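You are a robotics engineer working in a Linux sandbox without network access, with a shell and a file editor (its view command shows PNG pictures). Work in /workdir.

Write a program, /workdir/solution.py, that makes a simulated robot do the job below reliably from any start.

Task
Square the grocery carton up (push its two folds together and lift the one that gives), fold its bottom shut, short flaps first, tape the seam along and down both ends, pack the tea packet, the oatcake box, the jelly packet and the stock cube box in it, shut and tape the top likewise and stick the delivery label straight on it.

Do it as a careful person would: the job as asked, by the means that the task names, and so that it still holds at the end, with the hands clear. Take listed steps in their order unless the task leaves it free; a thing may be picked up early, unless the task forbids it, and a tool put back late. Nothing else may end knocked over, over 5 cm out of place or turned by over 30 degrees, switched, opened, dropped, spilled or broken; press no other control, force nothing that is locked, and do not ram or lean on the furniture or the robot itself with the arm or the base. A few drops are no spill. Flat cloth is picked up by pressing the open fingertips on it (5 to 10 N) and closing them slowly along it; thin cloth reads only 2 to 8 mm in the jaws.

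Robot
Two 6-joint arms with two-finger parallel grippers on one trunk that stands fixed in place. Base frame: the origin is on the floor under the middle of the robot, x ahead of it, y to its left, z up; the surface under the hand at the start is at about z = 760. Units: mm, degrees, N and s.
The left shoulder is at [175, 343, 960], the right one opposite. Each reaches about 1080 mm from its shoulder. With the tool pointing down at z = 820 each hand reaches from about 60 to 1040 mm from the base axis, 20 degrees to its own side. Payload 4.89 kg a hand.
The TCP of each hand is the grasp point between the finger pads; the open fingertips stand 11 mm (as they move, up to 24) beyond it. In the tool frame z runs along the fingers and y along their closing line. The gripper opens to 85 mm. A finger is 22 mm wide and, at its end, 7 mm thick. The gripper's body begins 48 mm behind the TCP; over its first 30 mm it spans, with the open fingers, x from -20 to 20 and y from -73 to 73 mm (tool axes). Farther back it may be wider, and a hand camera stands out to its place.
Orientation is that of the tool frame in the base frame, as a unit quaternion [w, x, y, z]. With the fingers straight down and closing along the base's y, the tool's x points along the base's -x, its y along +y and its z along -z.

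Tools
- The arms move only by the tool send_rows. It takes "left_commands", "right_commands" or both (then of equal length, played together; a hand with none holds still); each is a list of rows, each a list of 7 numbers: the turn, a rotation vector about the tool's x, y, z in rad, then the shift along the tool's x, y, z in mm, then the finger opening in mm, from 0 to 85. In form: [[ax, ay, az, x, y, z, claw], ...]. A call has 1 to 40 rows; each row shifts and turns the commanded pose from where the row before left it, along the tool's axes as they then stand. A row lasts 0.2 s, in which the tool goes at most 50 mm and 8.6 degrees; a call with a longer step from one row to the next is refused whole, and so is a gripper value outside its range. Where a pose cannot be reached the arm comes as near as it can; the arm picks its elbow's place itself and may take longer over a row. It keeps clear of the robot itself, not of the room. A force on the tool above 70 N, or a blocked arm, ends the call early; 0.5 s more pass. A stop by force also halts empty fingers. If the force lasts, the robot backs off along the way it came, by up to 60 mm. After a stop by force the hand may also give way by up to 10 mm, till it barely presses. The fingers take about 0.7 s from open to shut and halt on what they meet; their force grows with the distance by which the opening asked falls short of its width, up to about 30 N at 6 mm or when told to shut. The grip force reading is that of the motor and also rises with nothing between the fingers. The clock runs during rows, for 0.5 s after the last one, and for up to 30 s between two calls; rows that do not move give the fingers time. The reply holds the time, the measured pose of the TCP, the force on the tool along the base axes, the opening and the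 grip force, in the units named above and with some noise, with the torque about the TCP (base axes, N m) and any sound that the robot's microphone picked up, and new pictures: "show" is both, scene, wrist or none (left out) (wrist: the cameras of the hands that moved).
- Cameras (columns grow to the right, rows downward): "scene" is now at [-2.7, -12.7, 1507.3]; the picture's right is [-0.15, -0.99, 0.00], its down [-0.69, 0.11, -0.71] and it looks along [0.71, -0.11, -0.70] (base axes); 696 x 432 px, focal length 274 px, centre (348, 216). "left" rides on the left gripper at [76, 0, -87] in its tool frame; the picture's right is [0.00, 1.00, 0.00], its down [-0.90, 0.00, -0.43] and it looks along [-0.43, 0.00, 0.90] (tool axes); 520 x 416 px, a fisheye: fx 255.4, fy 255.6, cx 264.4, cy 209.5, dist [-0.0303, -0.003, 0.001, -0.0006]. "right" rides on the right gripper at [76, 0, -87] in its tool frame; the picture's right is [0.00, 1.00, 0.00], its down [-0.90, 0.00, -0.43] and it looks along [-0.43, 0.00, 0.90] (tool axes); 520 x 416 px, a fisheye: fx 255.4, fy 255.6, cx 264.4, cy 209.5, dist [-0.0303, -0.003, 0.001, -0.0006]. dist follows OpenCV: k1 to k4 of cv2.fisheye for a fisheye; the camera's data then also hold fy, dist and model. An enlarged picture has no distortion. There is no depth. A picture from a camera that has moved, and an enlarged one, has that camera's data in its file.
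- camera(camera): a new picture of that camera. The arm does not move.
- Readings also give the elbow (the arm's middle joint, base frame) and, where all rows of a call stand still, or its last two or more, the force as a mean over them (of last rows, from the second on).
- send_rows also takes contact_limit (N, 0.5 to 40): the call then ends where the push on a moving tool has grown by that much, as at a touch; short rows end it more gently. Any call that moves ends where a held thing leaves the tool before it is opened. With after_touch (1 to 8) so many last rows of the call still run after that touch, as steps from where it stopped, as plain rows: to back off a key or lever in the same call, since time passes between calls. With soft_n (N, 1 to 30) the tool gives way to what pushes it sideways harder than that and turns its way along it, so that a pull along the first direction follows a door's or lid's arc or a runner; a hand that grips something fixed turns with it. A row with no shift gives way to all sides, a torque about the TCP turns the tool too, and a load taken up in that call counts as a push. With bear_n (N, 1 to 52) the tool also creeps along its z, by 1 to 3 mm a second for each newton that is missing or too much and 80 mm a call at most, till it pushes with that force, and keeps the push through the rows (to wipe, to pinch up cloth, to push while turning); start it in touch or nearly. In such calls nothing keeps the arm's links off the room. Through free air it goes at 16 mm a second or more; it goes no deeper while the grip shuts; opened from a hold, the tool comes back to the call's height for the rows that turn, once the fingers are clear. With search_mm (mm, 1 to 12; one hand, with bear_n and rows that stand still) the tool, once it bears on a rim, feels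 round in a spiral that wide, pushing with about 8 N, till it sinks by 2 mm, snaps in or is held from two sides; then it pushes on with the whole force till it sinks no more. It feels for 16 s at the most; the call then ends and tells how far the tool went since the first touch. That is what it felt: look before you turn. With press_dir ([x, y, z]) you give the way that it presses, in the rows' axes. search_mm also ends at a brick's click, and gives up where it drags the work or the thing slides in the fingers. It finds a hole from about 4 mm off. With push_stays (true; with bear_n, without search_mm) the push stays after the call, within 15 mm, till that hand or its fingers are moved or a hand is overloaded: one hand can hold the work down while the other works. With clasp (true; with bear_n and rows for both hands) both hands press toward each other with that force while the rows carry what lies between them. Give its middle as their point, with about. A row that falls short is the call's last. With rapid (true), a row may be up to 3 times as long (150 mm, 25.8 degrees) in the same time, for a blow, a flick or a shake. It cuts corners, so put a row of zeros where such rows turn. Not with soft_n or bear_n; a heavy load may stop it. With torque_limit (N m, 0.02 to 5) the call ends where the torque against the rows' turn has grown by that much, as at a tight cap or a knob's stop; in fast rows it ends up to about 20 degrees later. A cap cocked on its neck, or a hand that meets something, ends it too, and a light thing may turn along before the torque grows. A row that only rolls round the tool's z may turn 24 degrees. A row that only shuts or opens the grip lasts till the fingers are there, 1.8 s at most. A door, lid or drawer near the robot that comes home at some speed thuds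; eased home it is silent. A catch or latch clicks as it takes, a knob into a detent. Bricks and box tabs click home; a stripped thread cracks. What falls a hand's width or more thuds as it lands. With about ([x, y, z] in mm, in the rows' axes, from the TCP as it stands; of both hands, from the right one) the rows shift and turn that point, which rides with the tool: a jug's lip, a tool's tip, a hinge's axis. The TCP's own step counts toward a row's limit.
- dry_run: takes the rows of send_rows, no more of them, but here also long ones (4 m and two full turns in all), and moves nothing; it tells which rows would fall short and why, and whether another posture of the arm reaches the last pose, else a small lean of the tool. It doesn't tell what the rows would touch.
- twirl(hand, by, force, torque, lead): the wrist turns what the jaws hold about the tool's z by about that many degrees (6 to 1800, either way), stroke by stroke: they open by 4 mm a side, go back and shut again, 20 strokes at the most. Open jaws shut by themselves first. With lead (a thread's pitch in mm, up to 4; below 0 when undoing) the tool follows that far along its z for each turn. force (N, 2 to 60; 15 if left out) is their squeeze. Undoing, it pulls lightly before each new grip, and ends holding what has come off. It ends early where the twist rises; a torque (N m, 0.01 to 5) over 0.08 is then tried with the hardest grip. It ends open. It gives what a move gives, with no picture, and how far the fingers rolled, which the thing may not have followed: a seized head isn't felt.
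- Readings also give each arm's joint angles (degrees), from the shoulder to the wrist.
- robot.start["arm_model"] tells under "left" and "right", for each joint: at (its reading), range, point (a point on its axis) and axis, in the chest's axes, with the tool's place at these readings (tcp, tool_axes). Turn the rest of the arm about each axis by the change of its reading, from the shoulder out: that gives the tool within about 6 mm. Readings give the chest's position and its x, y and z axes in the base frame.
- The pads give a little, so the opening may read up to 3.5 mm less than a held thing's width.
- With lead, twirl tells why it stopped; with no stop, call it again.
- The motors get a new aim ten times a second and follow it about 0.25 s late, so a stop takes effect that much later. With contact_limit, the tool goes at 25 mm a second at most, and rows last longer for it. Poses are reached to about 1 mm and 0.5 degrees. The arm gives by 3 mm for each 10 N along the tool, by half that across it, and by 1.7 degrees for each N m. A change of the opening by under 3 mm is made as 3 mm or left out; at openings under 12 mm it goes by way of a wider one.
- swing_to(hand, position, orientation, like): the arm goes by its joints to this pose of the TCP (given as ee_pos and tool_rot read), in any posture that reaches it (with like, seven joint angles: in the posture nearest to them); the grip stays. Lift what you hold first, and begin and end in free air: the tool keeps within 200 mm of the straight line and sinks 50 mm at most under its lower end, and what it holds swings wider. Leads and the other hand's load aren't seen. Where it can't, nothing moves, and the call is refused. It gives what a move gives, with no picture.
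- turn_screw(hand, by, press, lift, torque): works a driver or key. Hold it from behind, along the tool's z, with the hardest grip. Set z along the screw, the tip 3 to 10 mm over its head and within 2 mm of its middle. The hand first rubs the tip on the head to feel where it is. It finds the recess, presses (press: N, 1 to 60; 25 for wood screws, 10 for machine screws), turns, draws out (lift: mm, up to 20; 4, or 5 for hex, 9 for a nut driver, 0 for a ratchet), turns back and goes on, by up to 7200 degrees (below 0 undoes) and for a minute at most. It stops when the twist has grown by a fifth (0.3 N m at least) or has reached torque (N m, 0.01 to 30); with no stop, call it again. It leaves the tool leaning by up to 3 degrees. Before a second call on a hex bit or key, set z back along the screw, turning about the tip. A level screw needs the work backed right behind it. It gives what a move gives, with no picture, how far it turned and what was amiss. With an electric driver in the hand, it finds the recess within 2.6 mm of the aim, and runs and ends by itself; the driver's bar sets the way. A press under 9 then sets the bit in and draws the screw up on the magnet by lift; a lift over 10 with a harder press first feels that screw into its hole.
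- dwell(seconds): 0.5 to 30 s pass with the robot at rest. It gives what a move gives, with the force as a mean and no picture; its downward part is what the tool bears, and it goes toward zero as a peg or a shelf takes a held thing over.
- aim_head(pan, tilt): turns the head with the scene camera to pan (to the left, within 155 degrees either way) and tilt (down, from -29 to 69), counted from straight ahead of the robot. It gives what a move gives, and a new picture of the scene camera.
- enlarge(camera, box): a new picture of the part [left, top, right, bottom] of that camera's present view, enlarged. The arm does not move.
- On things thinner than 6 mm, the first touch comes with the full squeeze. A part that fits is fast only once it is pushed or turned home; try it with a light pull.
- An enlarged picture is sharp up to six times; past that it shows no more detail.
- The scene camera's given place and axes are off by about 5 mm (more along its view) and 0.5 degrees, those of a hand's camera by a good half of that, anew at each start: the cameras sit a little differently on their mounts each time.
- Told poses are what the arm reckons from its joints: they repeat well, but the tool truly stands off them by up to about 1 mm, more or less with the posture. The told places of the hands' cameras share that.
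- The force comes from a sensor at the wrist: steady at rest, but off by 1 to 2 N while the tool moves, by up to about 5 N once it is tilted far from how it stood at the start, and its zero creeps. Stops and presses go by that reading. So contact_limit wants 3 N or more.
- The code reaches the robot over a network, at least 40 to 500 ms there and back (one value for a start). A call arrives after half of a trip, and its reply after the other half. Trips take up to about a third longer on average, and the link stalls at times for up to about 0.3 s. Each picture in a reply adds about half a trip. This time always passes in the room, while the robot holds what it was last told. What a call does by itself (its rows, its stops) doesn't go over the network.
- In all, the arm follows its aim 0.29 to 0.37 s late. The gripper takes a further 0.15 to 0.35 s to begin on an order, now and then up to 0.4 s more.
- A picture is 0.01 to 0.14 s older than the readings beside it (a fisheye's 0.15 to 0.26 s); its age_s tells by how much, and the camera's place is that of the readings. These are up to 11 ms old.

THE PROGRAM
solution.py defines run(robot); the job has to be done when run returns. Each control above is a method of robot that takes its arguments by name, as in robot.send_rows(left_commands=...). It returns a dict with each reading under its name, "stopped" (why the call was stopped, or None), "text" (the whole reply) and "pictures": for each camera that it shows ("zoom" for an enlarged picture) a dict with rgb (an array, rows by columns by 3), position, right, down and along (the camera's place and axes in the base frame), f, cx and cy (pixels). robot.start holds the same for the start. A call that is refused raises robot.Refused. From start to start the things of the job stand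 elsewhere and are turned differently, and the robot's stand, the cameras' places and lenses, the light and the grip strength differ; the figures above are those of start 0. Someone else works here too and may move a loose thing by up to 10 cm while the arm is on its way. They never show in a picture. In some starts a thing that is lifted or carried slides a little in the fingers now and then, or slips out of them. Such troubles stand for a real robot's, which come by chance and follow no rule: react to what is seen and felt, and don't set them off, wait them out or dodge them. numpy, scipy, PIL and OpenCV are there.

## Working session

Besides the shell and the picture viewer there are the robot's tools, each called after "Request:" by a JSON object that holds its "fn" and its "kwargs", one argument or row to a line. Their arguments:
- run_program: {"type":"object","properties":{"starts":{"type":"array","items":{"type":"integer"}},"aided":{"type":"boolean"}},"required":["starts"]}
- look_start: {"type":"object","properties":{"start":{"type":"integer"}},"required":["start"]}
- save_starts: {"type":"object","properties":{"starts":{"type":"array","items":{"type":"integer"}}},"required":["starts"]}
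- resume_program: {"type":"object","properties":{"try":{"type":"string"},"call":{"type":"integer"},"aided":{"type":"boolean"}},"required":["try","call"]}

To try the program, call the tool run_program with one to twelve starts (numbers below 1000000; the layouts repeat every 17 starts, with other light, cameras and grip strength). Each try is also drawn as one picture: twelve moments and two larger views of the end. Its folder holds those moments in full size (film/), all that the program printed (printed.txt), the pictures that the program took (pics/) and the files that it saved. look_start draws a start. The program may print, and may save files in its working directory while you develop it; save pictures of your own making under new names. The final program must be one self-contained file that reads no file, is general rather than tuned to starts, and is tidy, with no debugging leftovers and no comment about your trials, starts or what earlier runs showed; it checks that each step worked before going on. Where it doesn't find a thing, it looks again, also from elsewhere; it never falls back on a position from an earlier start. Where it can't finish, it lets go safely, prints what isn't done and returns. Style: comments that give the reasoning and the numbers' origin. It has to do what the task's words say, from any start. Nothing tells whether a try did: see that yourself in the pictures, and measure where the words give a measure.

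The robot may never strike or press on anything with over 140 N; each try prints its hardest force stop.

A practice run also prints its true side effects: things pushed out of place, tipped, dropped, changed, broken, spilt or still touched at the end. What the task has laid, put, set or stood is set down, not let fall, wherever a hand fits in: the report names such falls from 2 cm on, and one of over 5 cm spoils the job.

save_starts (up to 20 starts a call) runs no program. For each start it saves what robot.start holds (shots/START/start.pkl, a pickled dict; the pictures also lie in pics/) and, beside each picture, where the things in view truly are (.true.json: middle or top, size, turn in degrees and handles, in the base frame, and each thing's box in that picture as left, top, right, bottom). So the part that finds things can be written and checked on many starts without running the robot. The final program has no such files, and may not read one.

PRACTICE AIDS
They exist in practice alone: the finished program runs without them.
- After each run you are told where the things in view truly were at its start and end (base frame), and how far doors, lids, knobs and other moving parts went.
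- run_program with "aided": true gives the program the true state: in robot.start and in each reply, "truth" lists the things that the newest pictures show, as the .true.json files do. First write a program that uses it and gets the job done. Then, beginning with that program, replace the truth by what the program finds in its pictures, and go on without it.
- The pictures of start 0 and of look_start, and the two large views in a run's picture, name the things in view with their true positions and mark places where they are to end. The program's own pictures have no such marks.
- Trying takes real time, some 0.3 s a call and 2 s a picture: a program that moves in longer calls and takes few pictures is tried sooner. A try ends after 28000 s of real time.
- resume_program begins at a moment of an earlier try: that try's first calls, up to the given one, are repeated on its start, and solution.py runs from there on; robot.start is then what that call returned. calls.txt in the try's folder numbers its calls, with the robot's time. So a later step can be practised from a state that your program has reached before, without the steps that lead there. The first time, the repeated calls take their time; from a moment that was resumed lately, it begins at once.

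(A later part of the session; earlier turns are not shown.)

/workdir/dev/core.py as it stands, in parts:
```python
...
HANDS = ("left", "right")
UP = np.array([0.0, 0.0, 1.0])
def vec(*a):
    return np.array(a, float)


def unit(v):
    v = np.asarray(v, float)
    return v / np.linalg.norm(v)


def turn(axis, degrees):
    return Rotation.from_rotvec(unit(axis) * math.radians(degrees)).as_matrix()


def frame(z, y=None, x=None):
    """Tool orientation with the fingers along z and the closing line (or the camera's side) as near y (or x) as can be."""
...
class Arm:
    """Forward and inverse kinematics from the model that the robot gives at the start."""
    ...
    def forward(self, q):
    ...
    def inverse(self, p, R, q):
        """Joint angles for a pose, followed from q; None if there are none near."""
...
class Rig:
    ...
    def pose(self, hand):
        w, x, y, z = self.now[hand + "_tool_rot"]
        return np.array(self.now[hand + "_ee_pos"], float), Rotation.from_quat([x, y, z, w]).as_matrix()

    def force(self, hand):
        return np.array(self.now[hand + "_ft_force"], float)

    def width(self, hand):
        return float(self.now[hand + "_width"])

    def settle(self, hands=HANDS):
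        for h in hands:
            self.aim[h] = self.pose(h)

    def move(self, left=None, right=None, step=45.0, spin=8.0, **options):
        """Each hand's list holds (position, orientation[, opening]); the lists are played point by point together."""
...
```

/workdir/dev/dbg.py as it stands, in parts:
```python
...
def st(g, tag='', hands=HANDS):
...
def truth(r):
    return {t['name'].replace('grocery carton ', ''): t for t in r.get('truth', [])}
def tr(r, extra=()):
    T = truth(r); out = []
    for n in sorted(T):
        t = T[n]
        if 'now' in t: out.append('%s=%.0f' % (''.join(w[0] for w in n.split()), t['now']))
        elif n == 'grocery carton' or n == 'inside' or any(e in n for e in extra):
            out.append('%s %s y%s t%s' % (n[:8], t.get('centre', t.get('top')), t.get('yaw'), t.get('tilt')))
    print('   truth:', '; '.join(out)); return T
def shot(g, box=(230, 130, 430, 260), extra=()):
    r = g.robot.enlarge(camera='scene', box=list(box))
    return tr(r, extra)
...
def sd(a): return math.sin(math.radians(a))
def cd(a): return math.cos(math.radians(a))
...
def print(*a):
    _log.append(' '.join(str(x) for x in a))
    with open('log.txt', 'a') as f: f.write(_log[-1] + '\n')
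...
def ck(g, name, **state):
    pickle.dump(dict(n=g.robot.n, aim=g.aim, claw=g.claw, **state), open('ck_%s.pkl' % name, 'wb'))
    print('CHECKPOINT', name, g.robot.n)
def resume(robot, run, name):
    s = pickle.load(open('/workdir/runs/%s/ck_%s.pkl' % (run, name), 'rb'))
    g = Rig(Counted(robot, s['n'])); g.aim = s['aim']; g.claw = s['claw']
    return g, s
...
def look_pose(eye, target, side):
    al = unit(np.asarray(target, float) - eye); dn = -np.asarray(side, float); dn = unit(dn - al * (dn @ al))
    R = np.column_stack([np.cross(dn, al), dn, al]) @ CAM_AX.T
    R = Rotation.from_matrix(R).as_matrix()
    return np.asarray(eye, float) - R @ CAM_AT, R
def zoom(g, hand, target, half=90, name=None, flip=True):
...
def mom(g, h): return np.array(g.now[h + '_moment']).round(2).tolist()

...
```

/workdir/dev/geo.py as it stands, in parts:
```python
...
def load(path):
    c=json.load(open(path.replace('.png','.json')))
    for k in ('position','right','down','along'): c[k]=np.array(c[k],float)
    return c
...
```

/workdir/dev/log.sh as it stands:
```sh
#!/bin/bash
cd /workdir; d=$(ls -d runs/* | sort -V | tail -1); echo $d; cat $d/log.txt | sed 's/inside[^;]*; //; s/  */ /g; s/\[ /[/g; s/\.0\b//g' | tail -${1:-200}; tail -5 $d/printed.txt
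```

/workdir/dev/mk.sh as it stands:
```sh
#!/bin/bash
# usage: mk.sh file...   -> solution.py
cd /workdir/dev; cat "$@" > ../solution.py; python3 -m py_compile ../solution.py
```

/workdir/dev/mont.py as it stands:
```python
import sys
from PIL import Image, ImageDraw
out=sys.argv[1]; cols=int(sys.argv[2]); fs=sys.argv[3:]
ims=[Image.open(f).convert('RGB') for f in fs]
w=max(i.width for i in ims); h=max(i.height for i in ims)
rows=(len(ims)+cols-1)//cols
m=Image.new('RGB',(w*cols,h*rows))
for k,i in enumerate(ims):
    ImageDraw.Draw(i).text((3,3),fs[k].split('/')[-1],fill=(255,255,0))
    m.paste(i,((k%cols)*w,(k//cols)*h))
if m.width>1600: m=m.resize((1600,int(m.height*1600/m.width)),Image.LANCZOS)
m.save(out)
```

```bash
/workdir/dev/log.sh | cut -c1-300 | sed 's/| l [^|]*//'; cd $(ls -d /workdir/runs/* | sort -V | tail -1); python3 ../../dev/mont.py ../../pics/m0.png 2 $(ls pics/*.png | tail -2)
```

```text
runs/025_start0
 t=247 | r [755. -384. 961.7] e[-0. 0.4 0.7] a0.4 F[-1.3 -1.8 -3.8] w22
press t=249 | r [753.8 -375.5 961.7] e[0.2 -4. 0.7] a1.3 F[-0.7 -12.3 -2.8] w22
[-0.72, 0.07, 0.13]
up t=252 | r [754.3 -374.1 985.6] e[0.7 -2.6 -0.4] a1.7 F[-0.8 -9.8 -4.7] w22.4
[-0.9, 0.07, 0.11]
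up t=254 | r [753.7 -373.8 1016.2] e[0.1 -2.3 -0. ] a1.6 F[-0.7 -10. -4.6] w22.4
[-0.86, 0.07, 0.19]
 truth: bbf=90; bw=92; fbf=90; ftf=0; grocery [641, -79, 897] y-84 t90; lbf=96; ltf=0; lw=88; red tape [764, -351, 978] y86 t95; rbf=96
corner t=258 | r [751. -347.4 1071.5] e[-0.1 0.2 0.4] a0.4 F[-1.5 -2. -4.1] w22
[-0.03, 0.1, 0.21]
corner t=262 | r [746.1 -304. 1112. ] e[-0.4 -0.1 0.4] a0.4 F[-1.6 -1.9 -3.9] w22
[0.05, 0.15, 0.2]
corner t=265 | r [741.1 -250.5 1136.5] e[0.2 -0.6 0.2] a0.1 F[-1.2 -3.1 -2.7] w22
[0, 0.14, 0.22]
in t=267 | r [738.7 -234.3 1138.5] e[-0.5 -0.3 2.2] a0.7 F[-1.6 -2.9 2.6] w22
[0.31, 0.04, 0.23]
press t=268 | r [737.9 -234.3 1137.5] e[-1.3 -0.3 5.7] a1.4 F[-1.6 -3.9 10.8] w22
[0.59, -0.02, 0.24]
top90 t=269 | r [735.9 -216.3 1137.4] e[-1.4 -0.2 5.6] a1.5 F[-1.4 -4. 11.1] w22
[0.6, -0.13, 0.23]
top60 t=271 | r [732.9 -186.2 1137.4] e[-1.3 0.1 5.6] a1.4 F[-1.9 -3.3 11. ] w22
[0.61, -0.1, 0.14]
top10 t=273 | r [727.5 -137.8 1137.2] e[-1.5 -1.3 5.4] a1.5 F[-1.2 -4.1 11.1] w22
[0.61, -0.07, 0.26]
 truth: bbf=90; bw=92; fbf=90; ftf=0; grocery [641, -79, 896] y-84 t90; lbf=96; ltf=0; lw=88; red tape [742, -149, 1096] y41 t99; rbf=96
CHECKPOINT a 170
```

View /workdir/pics/m0.png

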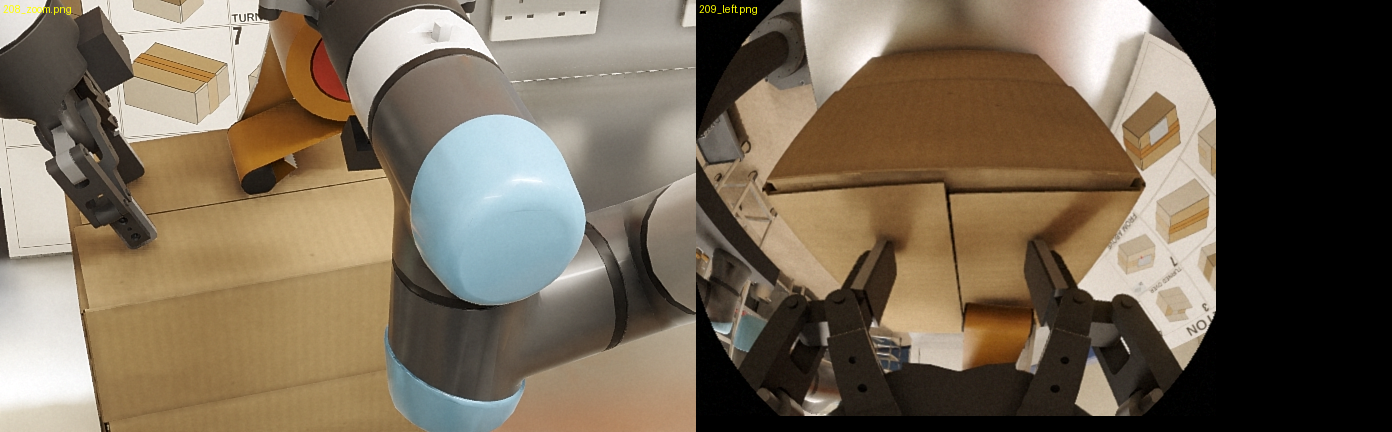

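```bash
cd /workdir/dev; cat > e13.py <<'E'

def run(robot):
    g, s = resume(robot, '022_start0', 'b'); g.settle(['right'])
    U = turn(UP, -84) @ vec(1, 0, 0); V = np.cross(UP, U); c = vec(727.3, -73, 0); top = 948.25
    P = lambda u, v, z: c + U * u + V * v + UP * z
    TG = np.diag([1., -1, -1]); grip = vec(-178, 38, 5)
    def hand(o, RG, op=0): return (o + RG @ grip, RG @ TG, op)
    def G(u, z, h):
        a = -UP * cd(h) + U * sd(h); cc = -V
        return hand(P(u, 0, z), np.column_stack([a, np.cross(cc, a), cc]))
    def gun(tag):
        r = g.robot.camera(camera='right'); t = truth(r)['red tape gun']; p, R = g.pose('right')
        print(tag, t['tilt'], t['yaw'], 'centre in tool', R.T @ (np.array(t['centre']) - p), 'handle', R.T @ (np.array(t['handles'][0]) - p), g.force('right'), mom(g, 'right'), g.width('right'))
    gun('start')
    g.move(right=[G(145, 890, -55)]); gun('near')
    g.now = g.robot.dwell(seconds=10); gun('dwell')
    for u in (138, 136, 134, 132):
        g.move(right=[G(u, 890, -55)] * 3, step=3); gun('u%d' % u)
    for z in (895, 905, 925):
        g.move(right=[G(132, z, -55)], step=3); gun('z%d' % z)
E
./mk.sh core.py dbg.py e13.py
```

```text
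(no output)
```

Request:
{"fn": "resume_program", "kwargs": {
  "try": "runs/022_start0",
  "call": 155,
  "aided": true
}}

```text
start 0: the program ran to its end; ended at 269 s after 19 calls; force stops 0; side effects: gb back bottom is still touched; gb front bottom is still touched; gb gun is still touched; picture: runs/026_start0/film.png
truly, at the start (base frame, mm): tea packet middle [640.0, 247.0, 784.0], turned -88.0 degrees; grocery carton inside top [706.0, 19.0, 848.0], turned -96.0 degrees; oatcake box middle [719.0, 247.0, 784.0], turned -92.0 degrees; jelly packet middle [798.0, 246.0, 778.0], turned -89.0 degrees; stock cube box middle [877.0, 245.0, 777.0], turned -93.0 degrees; delivery label middle [674.0, -557.0, 835.0], turned -94.0 degrees; grocery carton right bottom flap middle [641.0, -180.0, 765.0], turned to -0.0 degrees (shut 90.0, open 0.0); grocery carton back bottom flap middle [640.0, -145.0, 772.0], turned to 0.0 degrees (shut 90.0, open 0.0); grocery carton back wall middle [734.0, -154.0, 772.0], turned to 178.0 degrees (shut 90.0, open 0.0); red tape gun middle [758.0, -397.0, 789.0], turned -1.0 degrees; grocery carton back top flap middle [827.0, -163.0, 772.0], turned to 0.0 degrees (shut 90.0, open 0.0); label feeder middle [700.0, -559.0, 797.0], turned -94.0 degrees; grocery carton front bottom flap middle [657.0, 24.0, 762.0], turned to 0.0 degrees (shut 90.0, open 0.0); grocery carton left bottom flap middle [664.0, 59.0, 769.0], turned to 0.0 degrees (shut 90.0, open 0.0); grocery carton left wall middle [754.0, 50.0, 769.0], turned to 2.0 degrees (shut 90.0, open 0.0)
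truly, at the end (base frame, mm): grocery carton middle [641.0, -79.0, 896.0], turned -84.0 degrees; tea packet middle [640.0, 247.0, 784.0], turned -88.0 degrees; grocery carton inside top [727.0, -71.0, 941.0], turned -84.0 degrees; oatcake box middle [719.0, 247.0, 784.0], turned -93.0 degrees; jelly packet middle [798.0, 246.0, 778.0], turned -89.0 degrees; stock cube box middle [877.0, 245.0, 777.0], turned -93.0 degrees; delivery label middle [674.0, -557.0, 835.0], turned -94.0 degrees; grocery carton left bottom flap middle [719.0, 5.0, 939.0], turned to 95.9 degrees (shut 90.0, open 0.0); red tape gun middle [764.0, -351.0, 957.0], turned 86.0 degrees; grocery carton left wall middle [716.0, 47.0, 896.0], turned to 87.9 degrees (shut 90.0, open 0.0); grocery carton front bottom flap middle [684.0, -75.0, 947.0], turned to 90.4 degrees (shut 90.0, open 0.0); grocery carton back bottom flap middle [771.0, -73.0, 947.0], turned to 90.4 degrees (shut 90.0, open 0.0); grocery carton back wall middle [814.0, -68.0, 896.0], turned to 92.1 degrees (shut 90.0, open 0.0); grocery carton right bottom flap middle [737.0, -152.0, 939.0], turned to 95.9 degrees (shut 90.0, open 0.0); grocery carton left top flap middle [716.0, 47.0, 806.0], turned to 0.0 degrees (shut 90.0, open 0.0); grocery carton front top flap middle [641.0, -79.0, 803.0], turned to 0.3 degrees (shut 90.0, open 0.0)
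truly, parts that move: grocery carton right bottom flap turns from 90 (shut) to 0 (open) degrees: -0 at the start, -0 to 95.9 on the way, 95.9 at the end; grocery carton back bottom flap turns from 90 (shut) to 0 (open) degrees: 0 at the start, 0 to 90.4 on the way, 90.4 at the end; grocery carton back wall turns from 90 (shut) to 0 (open) degrees: 178 at the start, 92.1 to 178 on the way, 92.1 at the end; grocery carton back top flap turns from 90 (shut) to 0 (open) degrees: 0 at the start, 0 to 0 on the way, 0 at the end; grocery carton front bottom flap turns from 90 (shut) to 0 (open) degrees: 0 at the start, 0 to 90.4 on the way, 90.4 at the end; grocery carton left bottom flap turns from 90 (shut) to 0 (open) degrees: 0 at the start, 0 to 95.9 on the way, 95.9 at the end; grocery carton left wall turns from 90 (shut) to 0 (open) degrees: 2 at the start, 2 to 87.9 on the way, 87.9 at the end; grocery carton left top flap turns from 90 (shut) to 0 (open) degrees: 0 at the start, 0 to 0 on the way, 0 at the end
```

```bash
/workdir/dev/log.sh | cut -c1-300 | sed 's/| l [^|]*//'; cd $(ls -d /workdir/runs/* | sort -V | tail -1); python3 ../../dev/mont.py ../../pics/m0.png 3 $(ls pics/*right.png | sed -n '1p;7p;10p')
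```

```text
runs/026_start0
start 96 82 centre in tool [39.8 -16.1 12.3] handle [-52.4 0.1 -0.9] [-1.5 -2.4 -4.3] [-0.05, 0.08, 0.3] 22
near 95 86 centre in tool [40.6 -17.1 12.2] handle [-52.6 -0. -0.7] [-1.6 -1.7 -3.5] [-0.11, 0.19, 0.17] 22
dwell 95 86 centre in tool [40.5 -17.1 12.3] handle [-51.9 0.6 -0.5] [-1.7 -1.7 -3.5] [-0.12, 0.19, 0.19] 22
u138 95 86 centre in tool [40.7 -16.9 13.1] handle [-52.5 0.3 -0.8] [-1. -1.8 -3.7] [-0.11, 0.17, 0.22] 22
u136 95 86 centre in tool [39.7 -17.1 12.7] handle [-52.8 0.2 -0.8] [-1.1 -5.2 -3.5] [-0.29, 0.13, 0.24] 22
u134 95 86 centre in tool [40.9 -17.3 12.8] handle [-52.3 0. -0.7] [-1.2 -8.7 -3.3] [-0.53, 0.12, 0.25] 22
u132 95 86 centre in tool [40.1 -17.3 12.4] handle [-52.4 0.3 -1.1] [-0.6 -10.7 -3.9] [-0.7, 0.01, 0.1] 22
z895 95 86 centre in tool [40.5 -17.2 12.2] handle [-51.8 1.4 -0.4] [-0.5 -9.6 -4.7] [-0.86, 0.09, 0.12] 22.4
z905 95 86 centre in tool [40.3 -18. 12.9] handle [-52.6 1.2 -0.9] [-0.9 -9.9 -5.2] [-0.91, 0.02, 0.11] 22.4
z925 95 86 centre in tool [40.6 -17.9 12.6] handle [-51.6 1. -0.9] [-0.5 -8.8 -5.1] [-0.82, 0, 0.08] 22.4
```

View /workdir/pics/m0.png

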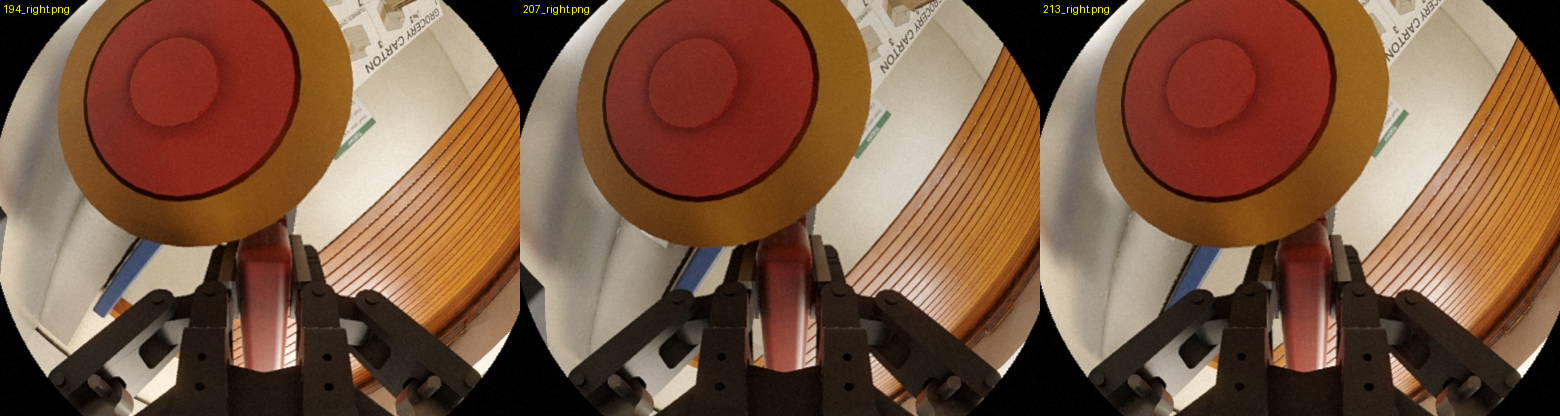

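```bash
cd /workdir
cd dev; cat >> dbg.py <<'E'
def gun_in_hand(g):
    r = g.robot.camera(camera='right'); t = truth(r)['red tape gun']; p, R = g.pose('right')
    ce, ha = R.T @ (np.array(t['centre']) - p), R.T @ (np.array(t['handles'][0]) - p)
    d = math.degrees(math.atan2(ce[2] - ha[2], ce[0] - ha[0]))
    Rg = turn([0, 1, 0], -d) @ np.diag([1., -1, -1]); ha[1] = 0
    print('gun in hand: delta %.1f handle' % d, ha)
    return ha - Rg @ vec(-236, 33, 0), Rg
def gun_hand(inh, o, RG, op=0):
    R = RG @ inh[1].T
    return (o - R @ inh[0], R, op)
E
cat > e12.py <<'E'

def run(robot):
    g, s = resume(robot, '022_start0', 'b'); g.settle(['right'])
    U = turn(UP, -84) @ vec(1, 0, 0); V = np.cross(UP, U); c = vec(727.3, -73, 0); top = 948.25
    P = lambda u, v, z: c + U * u + V * v + UP * z
    inh = gun_in_hand(g)
    def G(u, z, h):
        a = -UP * cd(h) + U * sd(h); cc = -V
        return gun_hand(inh, P(u, 0, z), np.column_stack([a, np.cross(cc, a), cc]))
    g.move(left=[(g.aim['left'][0] + UP * 2, g.aim['left'][1])], right=[G(145, 890, -55)]); st(g)
    u0 = 136; pre = 4
    g.move(right=[G(u0 - pre, 890, -55)] * 3, step=3); st(g, 'press'); print(mom(g, 'right'))
    g.move(right=[G(u0 - pre, 915, -55)], step=4); st(g, 'up'); print(mom(g, 'right'))
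    g.move(right=[G(u0 - pre, top - 3, -55)], step=4); st(g, 'up'); print(mom(g, 'right')); shot(g, (310, 140, 410, 220), ['gun', 'tape'])
    def arc(a):
        r = 12.5 - np.interp(a, [0, 30, 90], [pre, -2, -2])
        return G(u0 - 13.5 + r * cd(a), top + r * sd(a), -55 + a * 0.55)
    for a0 in (0, 30, 60):
        g.move(right=[arc(a) for a in np.linspace(a0, a0 + 30, 4)], step=4); st(g, 'corner'); print(mom(g, 'right'))
    g.move(right=[G(108, top + 14, -5)] * 2, step=6); st(g, 'in'); print(mom(g, 'right'))
    g.move(right=[G(108, top + 9.5, -5)] * 2, step=6); st(g, 'press'); print(mom(g, 'right'))
    for u in (90, 60, 10):
        g.move(right=[G(u, top + 9.5, -5)], step=6); st(g, 'top%d' % u); print(mom(g, 'right'))
        if g.width('right') > 25: break
    shot(g, (290, 140, 410, 230), ['gun', 'tape']); g.robot.camera(camera='left')
    ck(g, 'a', inh=inh)
E
./mk.sh core.py dbg.py e12.py
```

```text
(no output)
```

Request:
{"fn": "resume_program", "kwargs": {
  "try": "runs/022_start0",
  "call": 155,
  "aided": true
}}

```text
start 0: the program ran to its end; ended at 275 s after 16 calls; force stops 0; side effects: gb back bottom is still touched; gb front bottom is still touched; gb gun is still touched; picture: runs/027_start0/film.png
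truly, at the start (base frame, mm): tea packet middle [640.0, 247.0, 784.0], turned -88.0 degrees; grocery carton inside top [706.0, 19.0, 848.0], turned -96.0 degrees; oatcake box middle [719.0, 247.0, 784.0], turned -92.0 degrees; jelly packet middle [798.0, 246.0, 778.0], turned -89.0 degrees; stock cube box middle [877.0, 245.0, 777.0], turned -93.0 degrees; delivery label middle [674.0, -557.0, 835.0], turned -94.0 degrees; grocery carton right bottom flap middle [641.0, -180.0, 765.0], turned to -0.0 degrees (shut 90.0, open 0.0); grocery carton back bottom flap middle [640.0, -145.0, 772.0], turned to 0.0 degrees (shut 90.0, open 0.0); grocery carton back wall middle [734.0, -154.0, 772.0], turned to 178.0 degrees (shut 90.0, open 0.0); red tape gun middle [758.0, -397.0, 789.0], turned -1.0 degrees; grocery carton back top flap middle [827.0, -163.0, 772.0], turned to 0.0 degrees (shut 90.0, open 0.0); label feeder middle [700.0, -559.0, 797.0], turned -94.0 degrees; grocery carton front bottom flap middle [657.0, 24.0, 762.0], turned to 0.0 degrees (shut 90.0, open 0.0); grocery carton left bottom flap middle [664.0, 59.0, 769.0], turned to 0.0 degrees (shut 90.0, open 0.0); grocery carton left wall middle [754.0, 50.0, 769.0], turned to 2.0 degrees (shut 90.0, open 0.0)
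truly, at the end (base frame, mm): grocery carton middle [641.0, -79.0, 896.0], turned -84.0 degrees; tea packet middle [640.0, 247.0, 784.0], turned -88.0 degrees; grocery carton inside top [727.0, -71.0, 941.0], turned -84.0 degrees; oatcake box middle [719.0, 247.0, 784.0], turned -93.0 degrees; jelly packet middle [798.0, 246.0, 778.0], turned -89.0 degrees; stock cube box middle [877.0, 245.0, 777.0], turned -93.0 degrees; grocery carton left bottom flap middle [718.0, 5.0, 939.0], turned to 95.9 degrees (shut 90.0, open 0.0); red tape gun middle [733.0, -144.0, 1096.0], turned 96.0 degrees; grocery carton left wall middle [716.0, 47.0, 896.0], turned to 87.9 degrees (shut 90.0, open 0.0); grocery carton front bottom flap middle [684.0, -75.0, 947.0], turned to 90.4 degrees (shut 90.0, open 0.0); grocery carton back bottom flap middle [771.0, -73.0, 947.0], turned to 90.4 degrees (shut 90.0, open 0.0); grocery carton back wall middle [814.0, -68.0, 896.0], turned to 92.1 degrees (shut 90.0, open 0.0); grocery carton right bottom flap middle [737.0, -152.0, 939.0], turned to 95.9 degrees (shut 90.0, open 0.0); grocery carton left top flap middle [716.0, 47.0, 806.0], turned to 0.0 degrees (shut 90.0, open 0.0); grocery carton front top flap middle [641.0, -79.0, 803.0], turned to 0.5 degrees (shut 90.0, open 0.0); grocery carton right wall middle [740.0, -195.0, 896.0], turned to 87.9 degrees (shut 90.0, open 0.0)
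truly, parts that move: grocery carton right bottom flap turns from 90 (shut) to 0 (open) degrees: -0 at the start, -0 to 95.9 on the way, 95.9 at the end; grocery carton back bottom flap turns from 90 (shut) to 0 (open) degrees: 0 at the start, 0 to 90.4 on the way, 90.4 at the end; grocery carton back wall turns from 90 (shut) to 0 (open) degrees: 178 at the start, 92.1 to 178 on the way, 92.1 at the end; grocery carton back top flap turns from 90 (shut) to 0 (open) degrees: 0 at the start, 0 to 0 on the way, 0 at the end; grocery carton front bottom flap turns from 90 (shut) to 0 (open) degrees: 0 at the start, 0 to 90.4 on the way, 90.4 at the end; grocery carton left bottom flap turns from 90 (shut) to 0 (open) degrees: 0 at the start, 0 to 95.9 on the way, 95.9 at the end; grocery carton left wall turns from 90 (shut) to 0 (open) degrees: 2 at the start, 2 to 87.9 on the way, 87.9 at the end; grocery carton left top flap turns from 90 (shut) to 0 (open) degrees: 0 at the start, 0 to 0 on the way, 0 at the end
```

```bash
/workdir/dev/log.sh | cut -c1-300 | sed 's/| l [^|]*//'; cd $(ls -d /workdir/runs/* | sort -V | tail -1); python3 ../../dev/mont.py ../../pics/m0.png 3 $(ls pics/*.png | tail -3)
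```

```text
runs/027_start0
gun in hand: delta 8.2 handle [-52.4 0. -0.9]
 t=248 | r [753.9 -385.9 968.8] e[0.2 0.7 0.3] a0.6 F[-1.7 -1.5 -3.6] w22
press t=250 | r [752.4 -377. 969. ] e[0.1 -3.3 0.5] a1.1 F[-0.8 -9.7 -2.4] w22
[-0.58, 0.15, 0.16]
up t=252 | r [752.5 -375.5 993.1] e[0.2 -1.8 -0.4] a1.5 F[-0.8 -8.8 -4. ] w22
[-0.85, 0.16, 0.1]
up t=254 | r [752.4 -375.6 1023.7] e[0.1 -1.9 -0.1] a1.3 F[-0.8 -7.8 -4.1] w22
[-0.74, 0.13, 0.09]
 truth: bbf=90; bw=92; fbf=90; ftf=0; grocery [641, -79, 897] y-84 t90; lbf=96; ltf=0; lw=88; red tape [757, -352, 985] y96 t90; rbf=96
corner t=258 | r [749.2 -347.6 1079. ] e[-0.4 -0. 0. ] a0.3 F[-1.3 -1.9 -3.9] w22
[-0.02, 0.1, 0.18]
corner t=262 | r [743.6 -301.3 1119.3] e[-1.2 0.4 0.3] a0.2 F[-1.3 -2. -3.5] w22
[0.05, 0.14, 0.2]
corner t=267 | r [737.7 -244.6 1142.7] e[-1.2 1.1 -0. ] a0.3 F[-1.2 -2.1 -3.8] w22
[0.15, 0.12, 0.22]
in t=268 | r [735.5 -229.4 1142.6] e[-1.7 0.3 -0.1] a0.2 F[-1. -2.4 -3.8] w22
[0.17, 0.1, 0.28]
press t=269 | r [735.6 -228.8 1139.8] e[-1.6 0.9 1.6] a0.2 F[-1. -2.4 0.9] w22
[0.32, 0.15, 0.23]
top90 t=270 | r [734.3 -210.6 1139.5] e[-1. 1.2 1.3] a0.3 F[-1.1 -2.5 3.7] w22
[0.34, 0.19, 0.17]
top60 t=272 | r [730.4 -181.2 1139.4] e[-1.8 0.8 1.2] a0.4 F[-1.1 -3.2 5. ] w22
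[0.37, 0.2, 0.25]
top10 t=274 | r [725.3 -131.6 1139.4] e[-1.7 0.7 1.2] a0.3 F[-0.9 -2.8 6.1] w22
[0.39, 0.26, 0.19]
 truth: bbf=90; bw=92; fbf=90; ftf=0; grocery [641, -79, 896] y-84 t90; lbf=96; ltf=0; lw=88; red tape [733, -144, 1096] y96 t90; rbf=96
CHECKPOINT a 171
```

View /workdir/pics/m0.png

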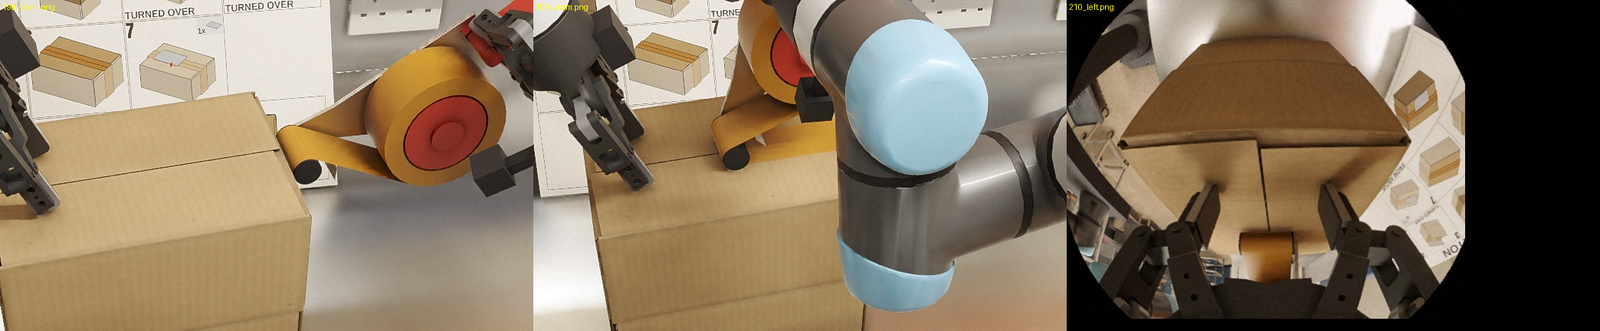

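```bash
cd /workdir
cd dev; cat > e14.py <<'E'

def run(robot):
    g, s = resume(robot, '027_start0', 'a'); inh = s['inh']
    U = turn(UP, -84) @ vec(1, 0, 0); V = np.cross(UP, U); c = vec(727.3, -73, 0); top = 948.25
    P = lambda u, v, z: c + U * u + V * v + UP * z
    def G(u, z, h):
        a = -UP * cd(h) + U * sd(h); cc = -V
        return gun_hand(inh, P(u, 0, z), np.column_stack([a, np.cross(cc, a), cc]))
    B = (280, 140, 400, 230)
    g.move(right=[G(10, top + 8, -5)])
    p, R = g.aim['left']
    g.move(left=[(p + UP * 30, R), (p + UP * 50 - U * 100, R)], step=15); st(g, 'left off'); shot(g, B)
    g.move(left=[look_pose(vec(560, 330, 900), P(-123, 0, 930), -UP)]); st(g, 'view')
    for u in (-50, -110):
        g.move(right=[G(u, top + 8, -5)], step=6); st(g, 'top%d' % u); print(mom(g, 'right'))
    shot(g, B)
    ck(g, 'a', inh=inh)
    def arc(a):
        r = 12.5 - np.interp(a, [0, 30, 90], [3, -1, 0])
        return G(-123 - r * sd(a), top - 2 + r * cd(a), -5 + a * 0.65)
    g.move(right=[arc(a) for a in np.linspace(0, 90, 10)], step=4); st(g, 'corner'); print(mom(g, 'right'))
    tr(zoom(g, 'left', P(-123, 0, 930), 60, 'z0'))
    g.move(right=[G(-134, top - 55, 55)], step=4); st(g, 'down'); tr(zoom(g, 'left', P(-123, 0, 930), 60, 'z1'))
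    ck(g, 'b', inh=inh)
    g.move(right=[G(-134, top - 55, 42)], step=4); st(g, 'tilt'); tr(zoom(g, 'left', P(-123, 0, 930), 60, 'z2'))
    g.move(right=[G(-136, top - 55, 28)], step=4); st(g, 'tilt'); tr(zoom(g, 'left', P(-123, 0, 930), 60, 'z3'))
    g.move(right=[G(-160, top - 55, 28)], step=4); st(g, 'off'); tr(zoom(g, 'left', P(-123, 0, 930), 60, 'z4'))
    g.move(right=[G(-200, top - 25, 28)], step=8); st(g, 'off'); tr(zoom(g, 'left', P(-123, 0, 930), 80, 'z5'))
E
./mk.sh core.py dbg.py e14.py
```

```text
(no output)
```

Request:
{"fn": "resume_program", "kwargs": {
  "try": "runs/027_start0",
  "call": 171,
  "aided": true
}}

```text
start 0: the program ran to its end; ended at 311 s after 20 calls; force stops 0; side effects: gb gun is still touched; picture: runs/028_start0/film.png
truly, at the start (base frame, mm): tea packet middle [640.0, 247.0, 784.0], turned -88.0 degrees; grocery carton inside top [706.0, 19.0, 848.0], turned -96.0 degrees; oatcake box middle [719.0, 247.0, 784.0], turned -92.0 degrees; jelly packet middle [798.0, 246.0, 778.0], turned -89.0 degrees; stock cube box middle [877.0, 245.0, 777.0], turned -93.0 degrees; delivery label middle [674.0, -557.0, 835.0], turned -94.0 degrees; grocery carton right bottom flap middle [641.0, -180.0, 765.0], turned to -0.0 degrees (shut 90.0, open 0.0); grocery carton back bottom flap middle [640.0, -145.0, 772.0], turned to 0.0 degrees (shut 90.0, open 0.0); grocery carton back wall middle [734.0, -154.0, 772.0], turned to 178.0 degrees (shut 90.0, open 0.0); red tape gun middle [758.0, -397.0, 789.0], turned -1.0 degrees; grocery carton back top flap middle [827.0, -163.0, 772.0], turned to 0.0 degrees (shut 90.0, open 0.0); label feeder middle [700.0, -559.0, 797.0], turned -94.0 degrees;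 grocery carton front bottom flap middle [657.0, 24.0, 762.0], turned to 0.0 degrees (shut 90.0, open 0.0); grocery carton left bottom flap middle [664.0, 59.0, 769.0], turned to 0.0 degrees (shut 90.0, open 0.0); grocery carton left wall middle [754.0, 50.0, 769.0], turned to 2.0 degrees (shut 90.0, open 0.0)
truly, at the end (base frame, mm): grocery carton middle [641.0, -89.0, 896.0], turned -84.0 degrees; tea packet middle [640.0, 247.0, 784.0], turned -88.0 degrees; grocery carton inside top [727.0, -80.0, 941.0], turned -84.0 degrees; oatcake box middle [719.0, 247.0, 784.0], turned -93.0 degrees; jelly packet middle [798.0, 246.0, 778.0], turned -89.0 degrees; stock cube box middle [877.0, 245.0, 777.0], turned -93.0 degrees; delivery label middle [674.0, -557.0, 835.0], turned -94.0 degrees; red tape gun middle [704.0, 148.0, 1072.0], turned -84.0 degrees; grocery carton left wall middle [714.0, 38.0, 896.0], turned to 87.9 degrees (shut 90.0, open 0.0); grocery tray middle [758.0, 246.0, 766.0], turned -90.0 degrees; grocery carton left bottom flap middle [718.0, -4.0, 939.0], turned to 95.9 degrees (shut 90.0, open 0.0); grocery carton left top flap middle [714.0, 38.0, 807.0], turned to 0.0 degrees (shut 90.0, open 0.0); grocery carton front bottom flap middle [684.0, -85.0, 947.0], turned to 90.4 degrees (shut 90.0, open 0.0); grocery carton back bottom flap middle [771.0, -81.0, 947.0], turned to 90.4 degrees (shut 90.0, open 0.0); grocery carton back wall middle [814.0, -76.0, 896.0], turned to 92.1 degrees (shut 90.0, open 0.0); grocery carton front top flap middle [642.0, -89.0, 803.0], turned to 0.9 degrees (shut 90.0, open 0.0)
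truly, parts that move: grocery carton right bottom flap turns from 90 (shut) to 0 (open) degrees: -0 at the start, -0 to 95.9 on the way, 95.7 at the end; grocery carton back bottom flap turns from 90 (shut) to 0 (open) degrees: 0 at the start, 0 to 90.4 on the way, 90.4 at the end; grocery carton back wall turns from 90 (shut) to 0 (open) degrees: 178 at the start, 92.1 to 178 on the way, 92.1 at the end; grocery carton back top flap turns from 90 (shut) to 0 (open) degrees: 0 at the start, 0 to 0 on the way, 0 at the end; grocery carton front bottom flap turns from 90 (shut) to 0 (open) degrees: 0 at the start, 0 to 90.4 on the way, 90.4 at the end; grocery carton left bottom flap turns from 90 (shut) to 0 (open) degrees: 0 at the start, 0 to 95.9 on the way, 95.9 at the end; grocery carton left wall turns from 90 (shut) to 0 (open) degrees: 2 at the start, 2 to 87.9 on the way, 87.9 at the end; grocery carton left top flap turns from 90 (shut) to 0 (open) degrees: 0 at the start, 0 to 0 on the way, 0 at the end
```

```bash
/workdir/dev/log.sh | cut -c1-300 | sed 's/| l [^|]*//'; cd $(ls -d /workdir/runs/* | sort -V | tail -1); python3 ../../dev/mont.py ../../pics/m0.png 4 $(ls pics/*zoom.png | tail -8 | head -2) z?.png
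```

```text
runs/028_start0
left off t=277 | r [726.1 -132.2 1138.4] e[0. 0. 0.] a0 F[-1.6 -1.6 -1.9] w22 STOP stopped in row 4 (left hand): the held thing left the tool; 
 truth: bbf=90; bw=92; fbf=90; ftf=1; grocery [640, -79, 896] y-84 t90; lbf=96; ltf=0; lw=88; rbf=96
view t=279 | r [726.3 -132. 1138.6] e[0.2 0.2 0.2] a0.2 F[-1.2 -1.9 -3.4] w22
top-50 t=282 | r [720.4 -72.6 1138.8] e[-0.3 -0. 2.1] a0.5 F[-2.4 -2.8 5. ] w22
[0.48, 0.23, 0.28]
top-110 t=284 | r [714.7 -12.9 1138.9] e[0.3 0. 2.2] a0.4 F[-1.5 -2.9 6. ] w22
[0.47, 0.04, 0.18]
 truth: bbf=90; bw=92; fbf=90; grocery [640, -79, 896] y-84 t90; lbf=96; ltf=0; lw=88; rbf=96
CHECKPOINT a 178
corner t=298 | r [693.1 188.4 1081.1] e[-0.1 -0.3 -1.1] a0.1 F[-1.6 -2. -4.6] w22
[0.36, 0, 0.25]
 truth: bbf=90; bw=92; fbf=90; ftf=1; grocery [640, -80, 896] y-84 t90; lbf=96; ltf=0; lw=88
down t=301 | r [693.6 190.1 1024.4] e[0.6 -0.6 -1.4] a0.2 F[-1.1 -2. -4.4] w22
 truth: bbf=90; bw=92; fbf=90; ftf=1; grocery [640, -81, 896] y-84 t90; lbf=96; ltf=0; lw=88
CHECKPOINT b 183
tilt t=304 | r [697. 157.3 1050.9] e[0.5 -0.3 -1.2] a0.4 F[-1.3 -1.8 -4.3] w22
 truth: bbf=90; bw=92; fbf=90; grocery [640, -82, 896] y-84 t90; lbf=96; ltf=0; lw=88; rbf=96
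tilt t=307 | r [701.8 117.9 1070.1] e[1.2 -0.6 -1.1] a0.4 F[-1. -1.7 -4.1] w22
 truth: bbf=90; bw=92; fbf=90; grocery [641, -89, 896] y-84 t90; lbf=96; ltf=0; lw=88; rbf=96
off t=309 | r [698.7 142.2 1070.3] e[0.6 -0.2 -0.9] a0.5 F[-1.6 -2.2 -3.6] w22
 truth: bbf=90; bw=92; fbf=90; grocery [641, -89, 896] y-84 t90; lbf=96; ltf=0; lw=88; rbf=96
off t=311 | r [694. 181.4 1100.5] e[0.1 -0.8 -0.7] a0.5 F[-1.3 -2.3 -3.9] w22
 truth: bbf=90; bw=92; fbf=90; ftf=1; grocery [641, -89, 896] y-84 t90; lbf=96; ltf=0; lw=88
```

View /workdir/pics/m0.png

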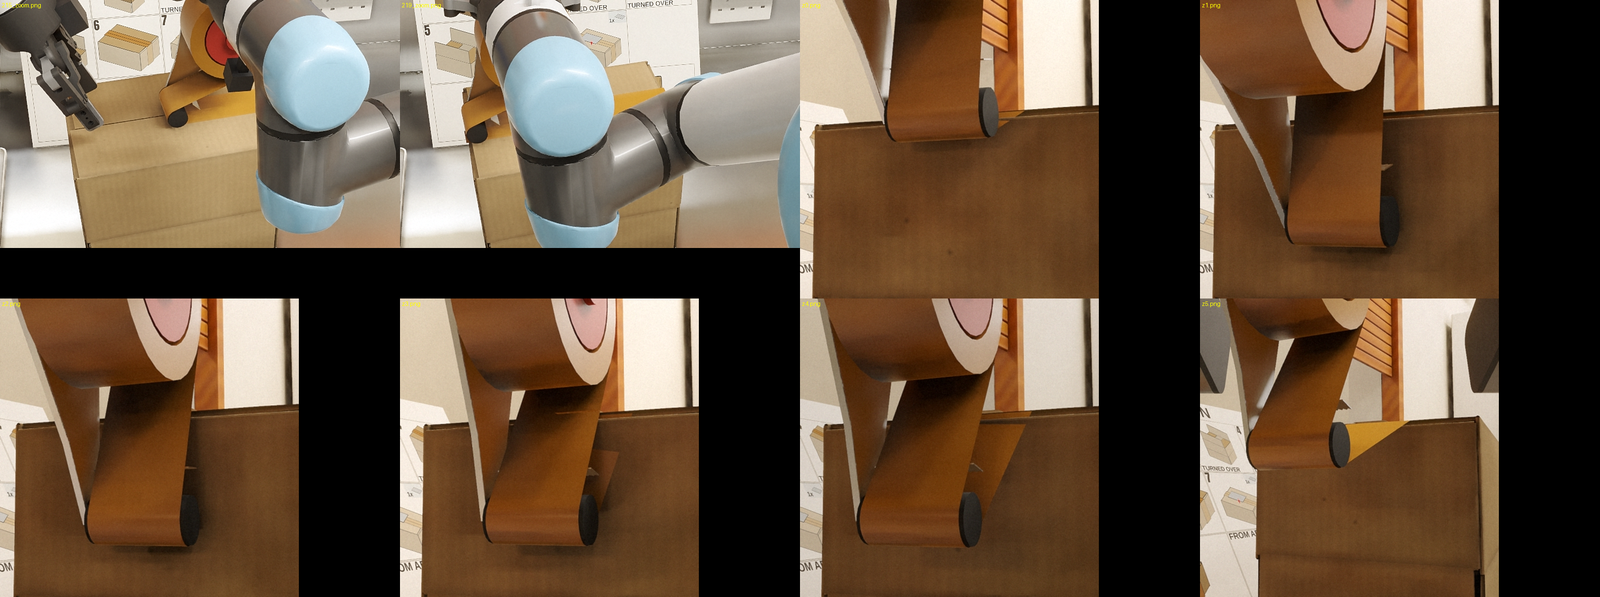

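```bash
cd /workdir
cd dev; cat > clear.py <<'E'
import pickle, numpy as np, math
exec(open('/workdir/dev/core.py').read())
np.set_printoptions(precision=0, suppress=True, linewidth=200)
S0 = pickle.load(open('/workdir/shots/0/start.pkl', 'rb'))
AR = {h: Arm(S0, h) for h in HANDS}
def sd(a): return math.sin(math.radians(a))
def cd(a): return math.cos(math.radians(a))
def seg(a, b, r, name): return [(a + (b - a) * t, r, name) for t in np.linspace(0, 1, max(2, int(np.linalg.norm(b - a) / 15)))]
def body(h, q):
    p, R, P, A = AR[h].forward(q); z = R[:, 2]; wc = p - 242 * z
    lat = unit(P[4] - P[3]); d5 = unit(wc - P[4])
    s = seg(P[2], P[3], 42, 'fore') + seg(P[3] - lat * 15, P[4], 44, 'w1') + seg(P[4] - d5 * 15, wc, 44, 'w2') + seg(wc - z * 15, p - 125 * z, 42, 'w3')
    s += seg(P[2] - lat * 10, P[2] + lat * 135, 60, 'elbow') + seg(P[1], P[2] + lat * 130, 55, 'upper')
    s += seg(p + R @ vec(0, -55, -50), p + R @ vec(0, 55, -50), 22, 'knuckle') + seg(p + R @ vec(0, 0, 10), p + R @ vec(0, 0, -100), 20, 'finger')
    s += [(p + R @ vec(82, 0, -104), 24, 'cam'), (p + R @ vec(-40, 0, -104), 24, 'block')]
    return s
def gunbody(o, RG):
    return seg(o + RG @ vec(-290, 33, 0), o + RG @ vec(-165, 33, 0), 19, 'handle') + [(o + RG @ vec(-106, 60, 0), 60, 'roll'), (o, 28, 'roller')]
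def gap(a, b):
    Pa = np.array([x[0] for x in a]); Pb = np.array([x[0] for x in b])
    D = np.linalg.norm(Pa[:, None] - Pb[None], axis=2) - np.array([x[1] for x in a])[:, None] - np.array([x[1] for x in b])[None]
    i, j = np.unravel_index(D.argmin(), D.shape); return '%4.0f %s-%s' % (D[i, j], a[i][2], b[j][2])
def ik(h, p, R, q0=None):
    A = AR[h]; q = A.at.copy() if q0 is None else q0
    p0, R0 = A.forward(q)[:2]; rv = Rotation.from_matrix(R0.T @ R).as_rotvec()
    for t in np.linspace(0, 1, 12)[1:]:
        q = A.inverse(p0 + (p - p0) * t, R0 @ Rotation.from_rotvec(rv * t).as_matrix(), q)
        if q is None: return None
    return q
E
cat > c1.py <<'E'
from clear import *
U = vec(0, -1, 0); V = vec(1, 0, 0)
for top in (948, 864):
  for c in (vec(720, -74, 0),):
    P = lambda u, v, z: c + U * u + V * v + UP * z
    def G(u, z, h):
        a = -UP * cd(h) + U * sd(h); RG = np.column_stack([a, np.cross(-V, a), -V]); o = P(u, 0, z)
        return o, RG, o + RG @ vec(-178, 33, 5), RG @ np.diag([1., -1, -1])
    for name, (u, v, R) in dict(vert=(40, 0, frame(-UP, x=-V)), vertR=(90, 0, frame(-UP, x=-V)), vertfar=(40, 55, frame(-UP, x=-V)), far20=(40, 55, frame(-UP * cd(15) - V * sd(15), x=-V)), 
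          right20=(60, 0, frame(-UP * cd(20) - U * sd(20), x=-V)), left20=(90, 0, frame(-UP * cd(20) + U * sd(20), x=-V))).items():
        ql = ik('left', P(u, v, top + 22), R)
        if ql is None: print(top, name, 'no ik'); continue
        out = []
        for gu, gz, h in ((-110, 10, 55), (-136, 0, 60), (-136, -50, 55), (-136, -50, 35), (-110, 10, 70)):
            o, RG, p, Rt = G(gu, top + gz, h); qr = ik('right', p, Rt)
            out.append(gap(body('left', ql), gunbody(o, RG)) + '/' + gap(body('left', ql), body('right', qr)))
        print(top, name, ql, out)
    print(qr)
E
python3 c1.py
```

```text
948 vert [30. 55. 34. 89. 90. 30.] ['  44 w1-roll/  34 fore-knuckle', '  68 w1-roll/  58 fore-w2', '  92 knuckle-roll/  72 elbow-elbow', '  51 knuckle-roll/  55 fore-knuckle', '  63 knuckle-roller/  72 elbow-elbow']
948 vertR [33. 65. 13. 79. 90. 33.] ['  57 fore-roll/ -18 fore-w3', '  83 fore-roll/  -0 elbow-w3', ' 117 fore-roll/  31 elbow-w3', '  96 fore-roll/   9 fore-w2', '  81 fore-roll/  12 elbow-w3']
948 vertfar no ik
948 far20 no ik
948 right20 no ik
948 left20 [ 28.  51.  46. 107.  72.  29.] ['  11 w1-roll/   0 fore-knuckle', '  30 w1-roll/  39 fore-knuckle', '  72 w1-roll/  65 fore-knuckle', '  45 w1-handle/  26 fore-knuckle', '  30 w1-roll/  49 fore-knuckle']
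[ 46.  65.  55. 209. 136. -70.]
864 vert [ 30.  56.  44. 100.  90.  30.] ['  44 w1-roll/  44 fore-knuckle', '  68 w1-roll/  73 elbow-elbow', '  92 knuckle-roll/  79 elbow-elbow', '  50 knuckle-roll/  62 w1-knuckle', '  63 knuckle-roller/  74 elbow-elbow']
864 vertR [33. 63. 30. 93. 90. 33.] ['  60 w1-roll/  38 elbow-elbow', '  92 w1-roll/  33 elbow-elbow', ' 126 w1-roll/  35 elbow-elbow', '  99 w1-roll/  40 elbow-elbow', '  89 w1-roll/  33 elbow-elbow']
864 vertfar [28. 67. 23. 90. 90. 28.] ['  44 fore-roll/  24 fore-knuckle', '  67 fore-roll/  57 elbow-elbow', ' 100 knuckle-roll/  55 elbow-elbow', '  62 knuckle-roll/  54 fore-knuckle', '  67 fore-roll/  56 elbow-elbow']
864 far20 no ik
864 right20 no ik
864 left20 [ 28.  54.  53. 116.  72.  29.] ['  11 w1-roll/   6 w1-knuckle', '  30 w1-roll/  45 w1-knuckle', '  72 w1-roll/  66 w1-knuckle', '  45 w1-handle/  26 w1-knuckle', '  30 w1-roll/  53 w1-knuckle']
[ 46.  72.  53. 215. 136. -70.]
```

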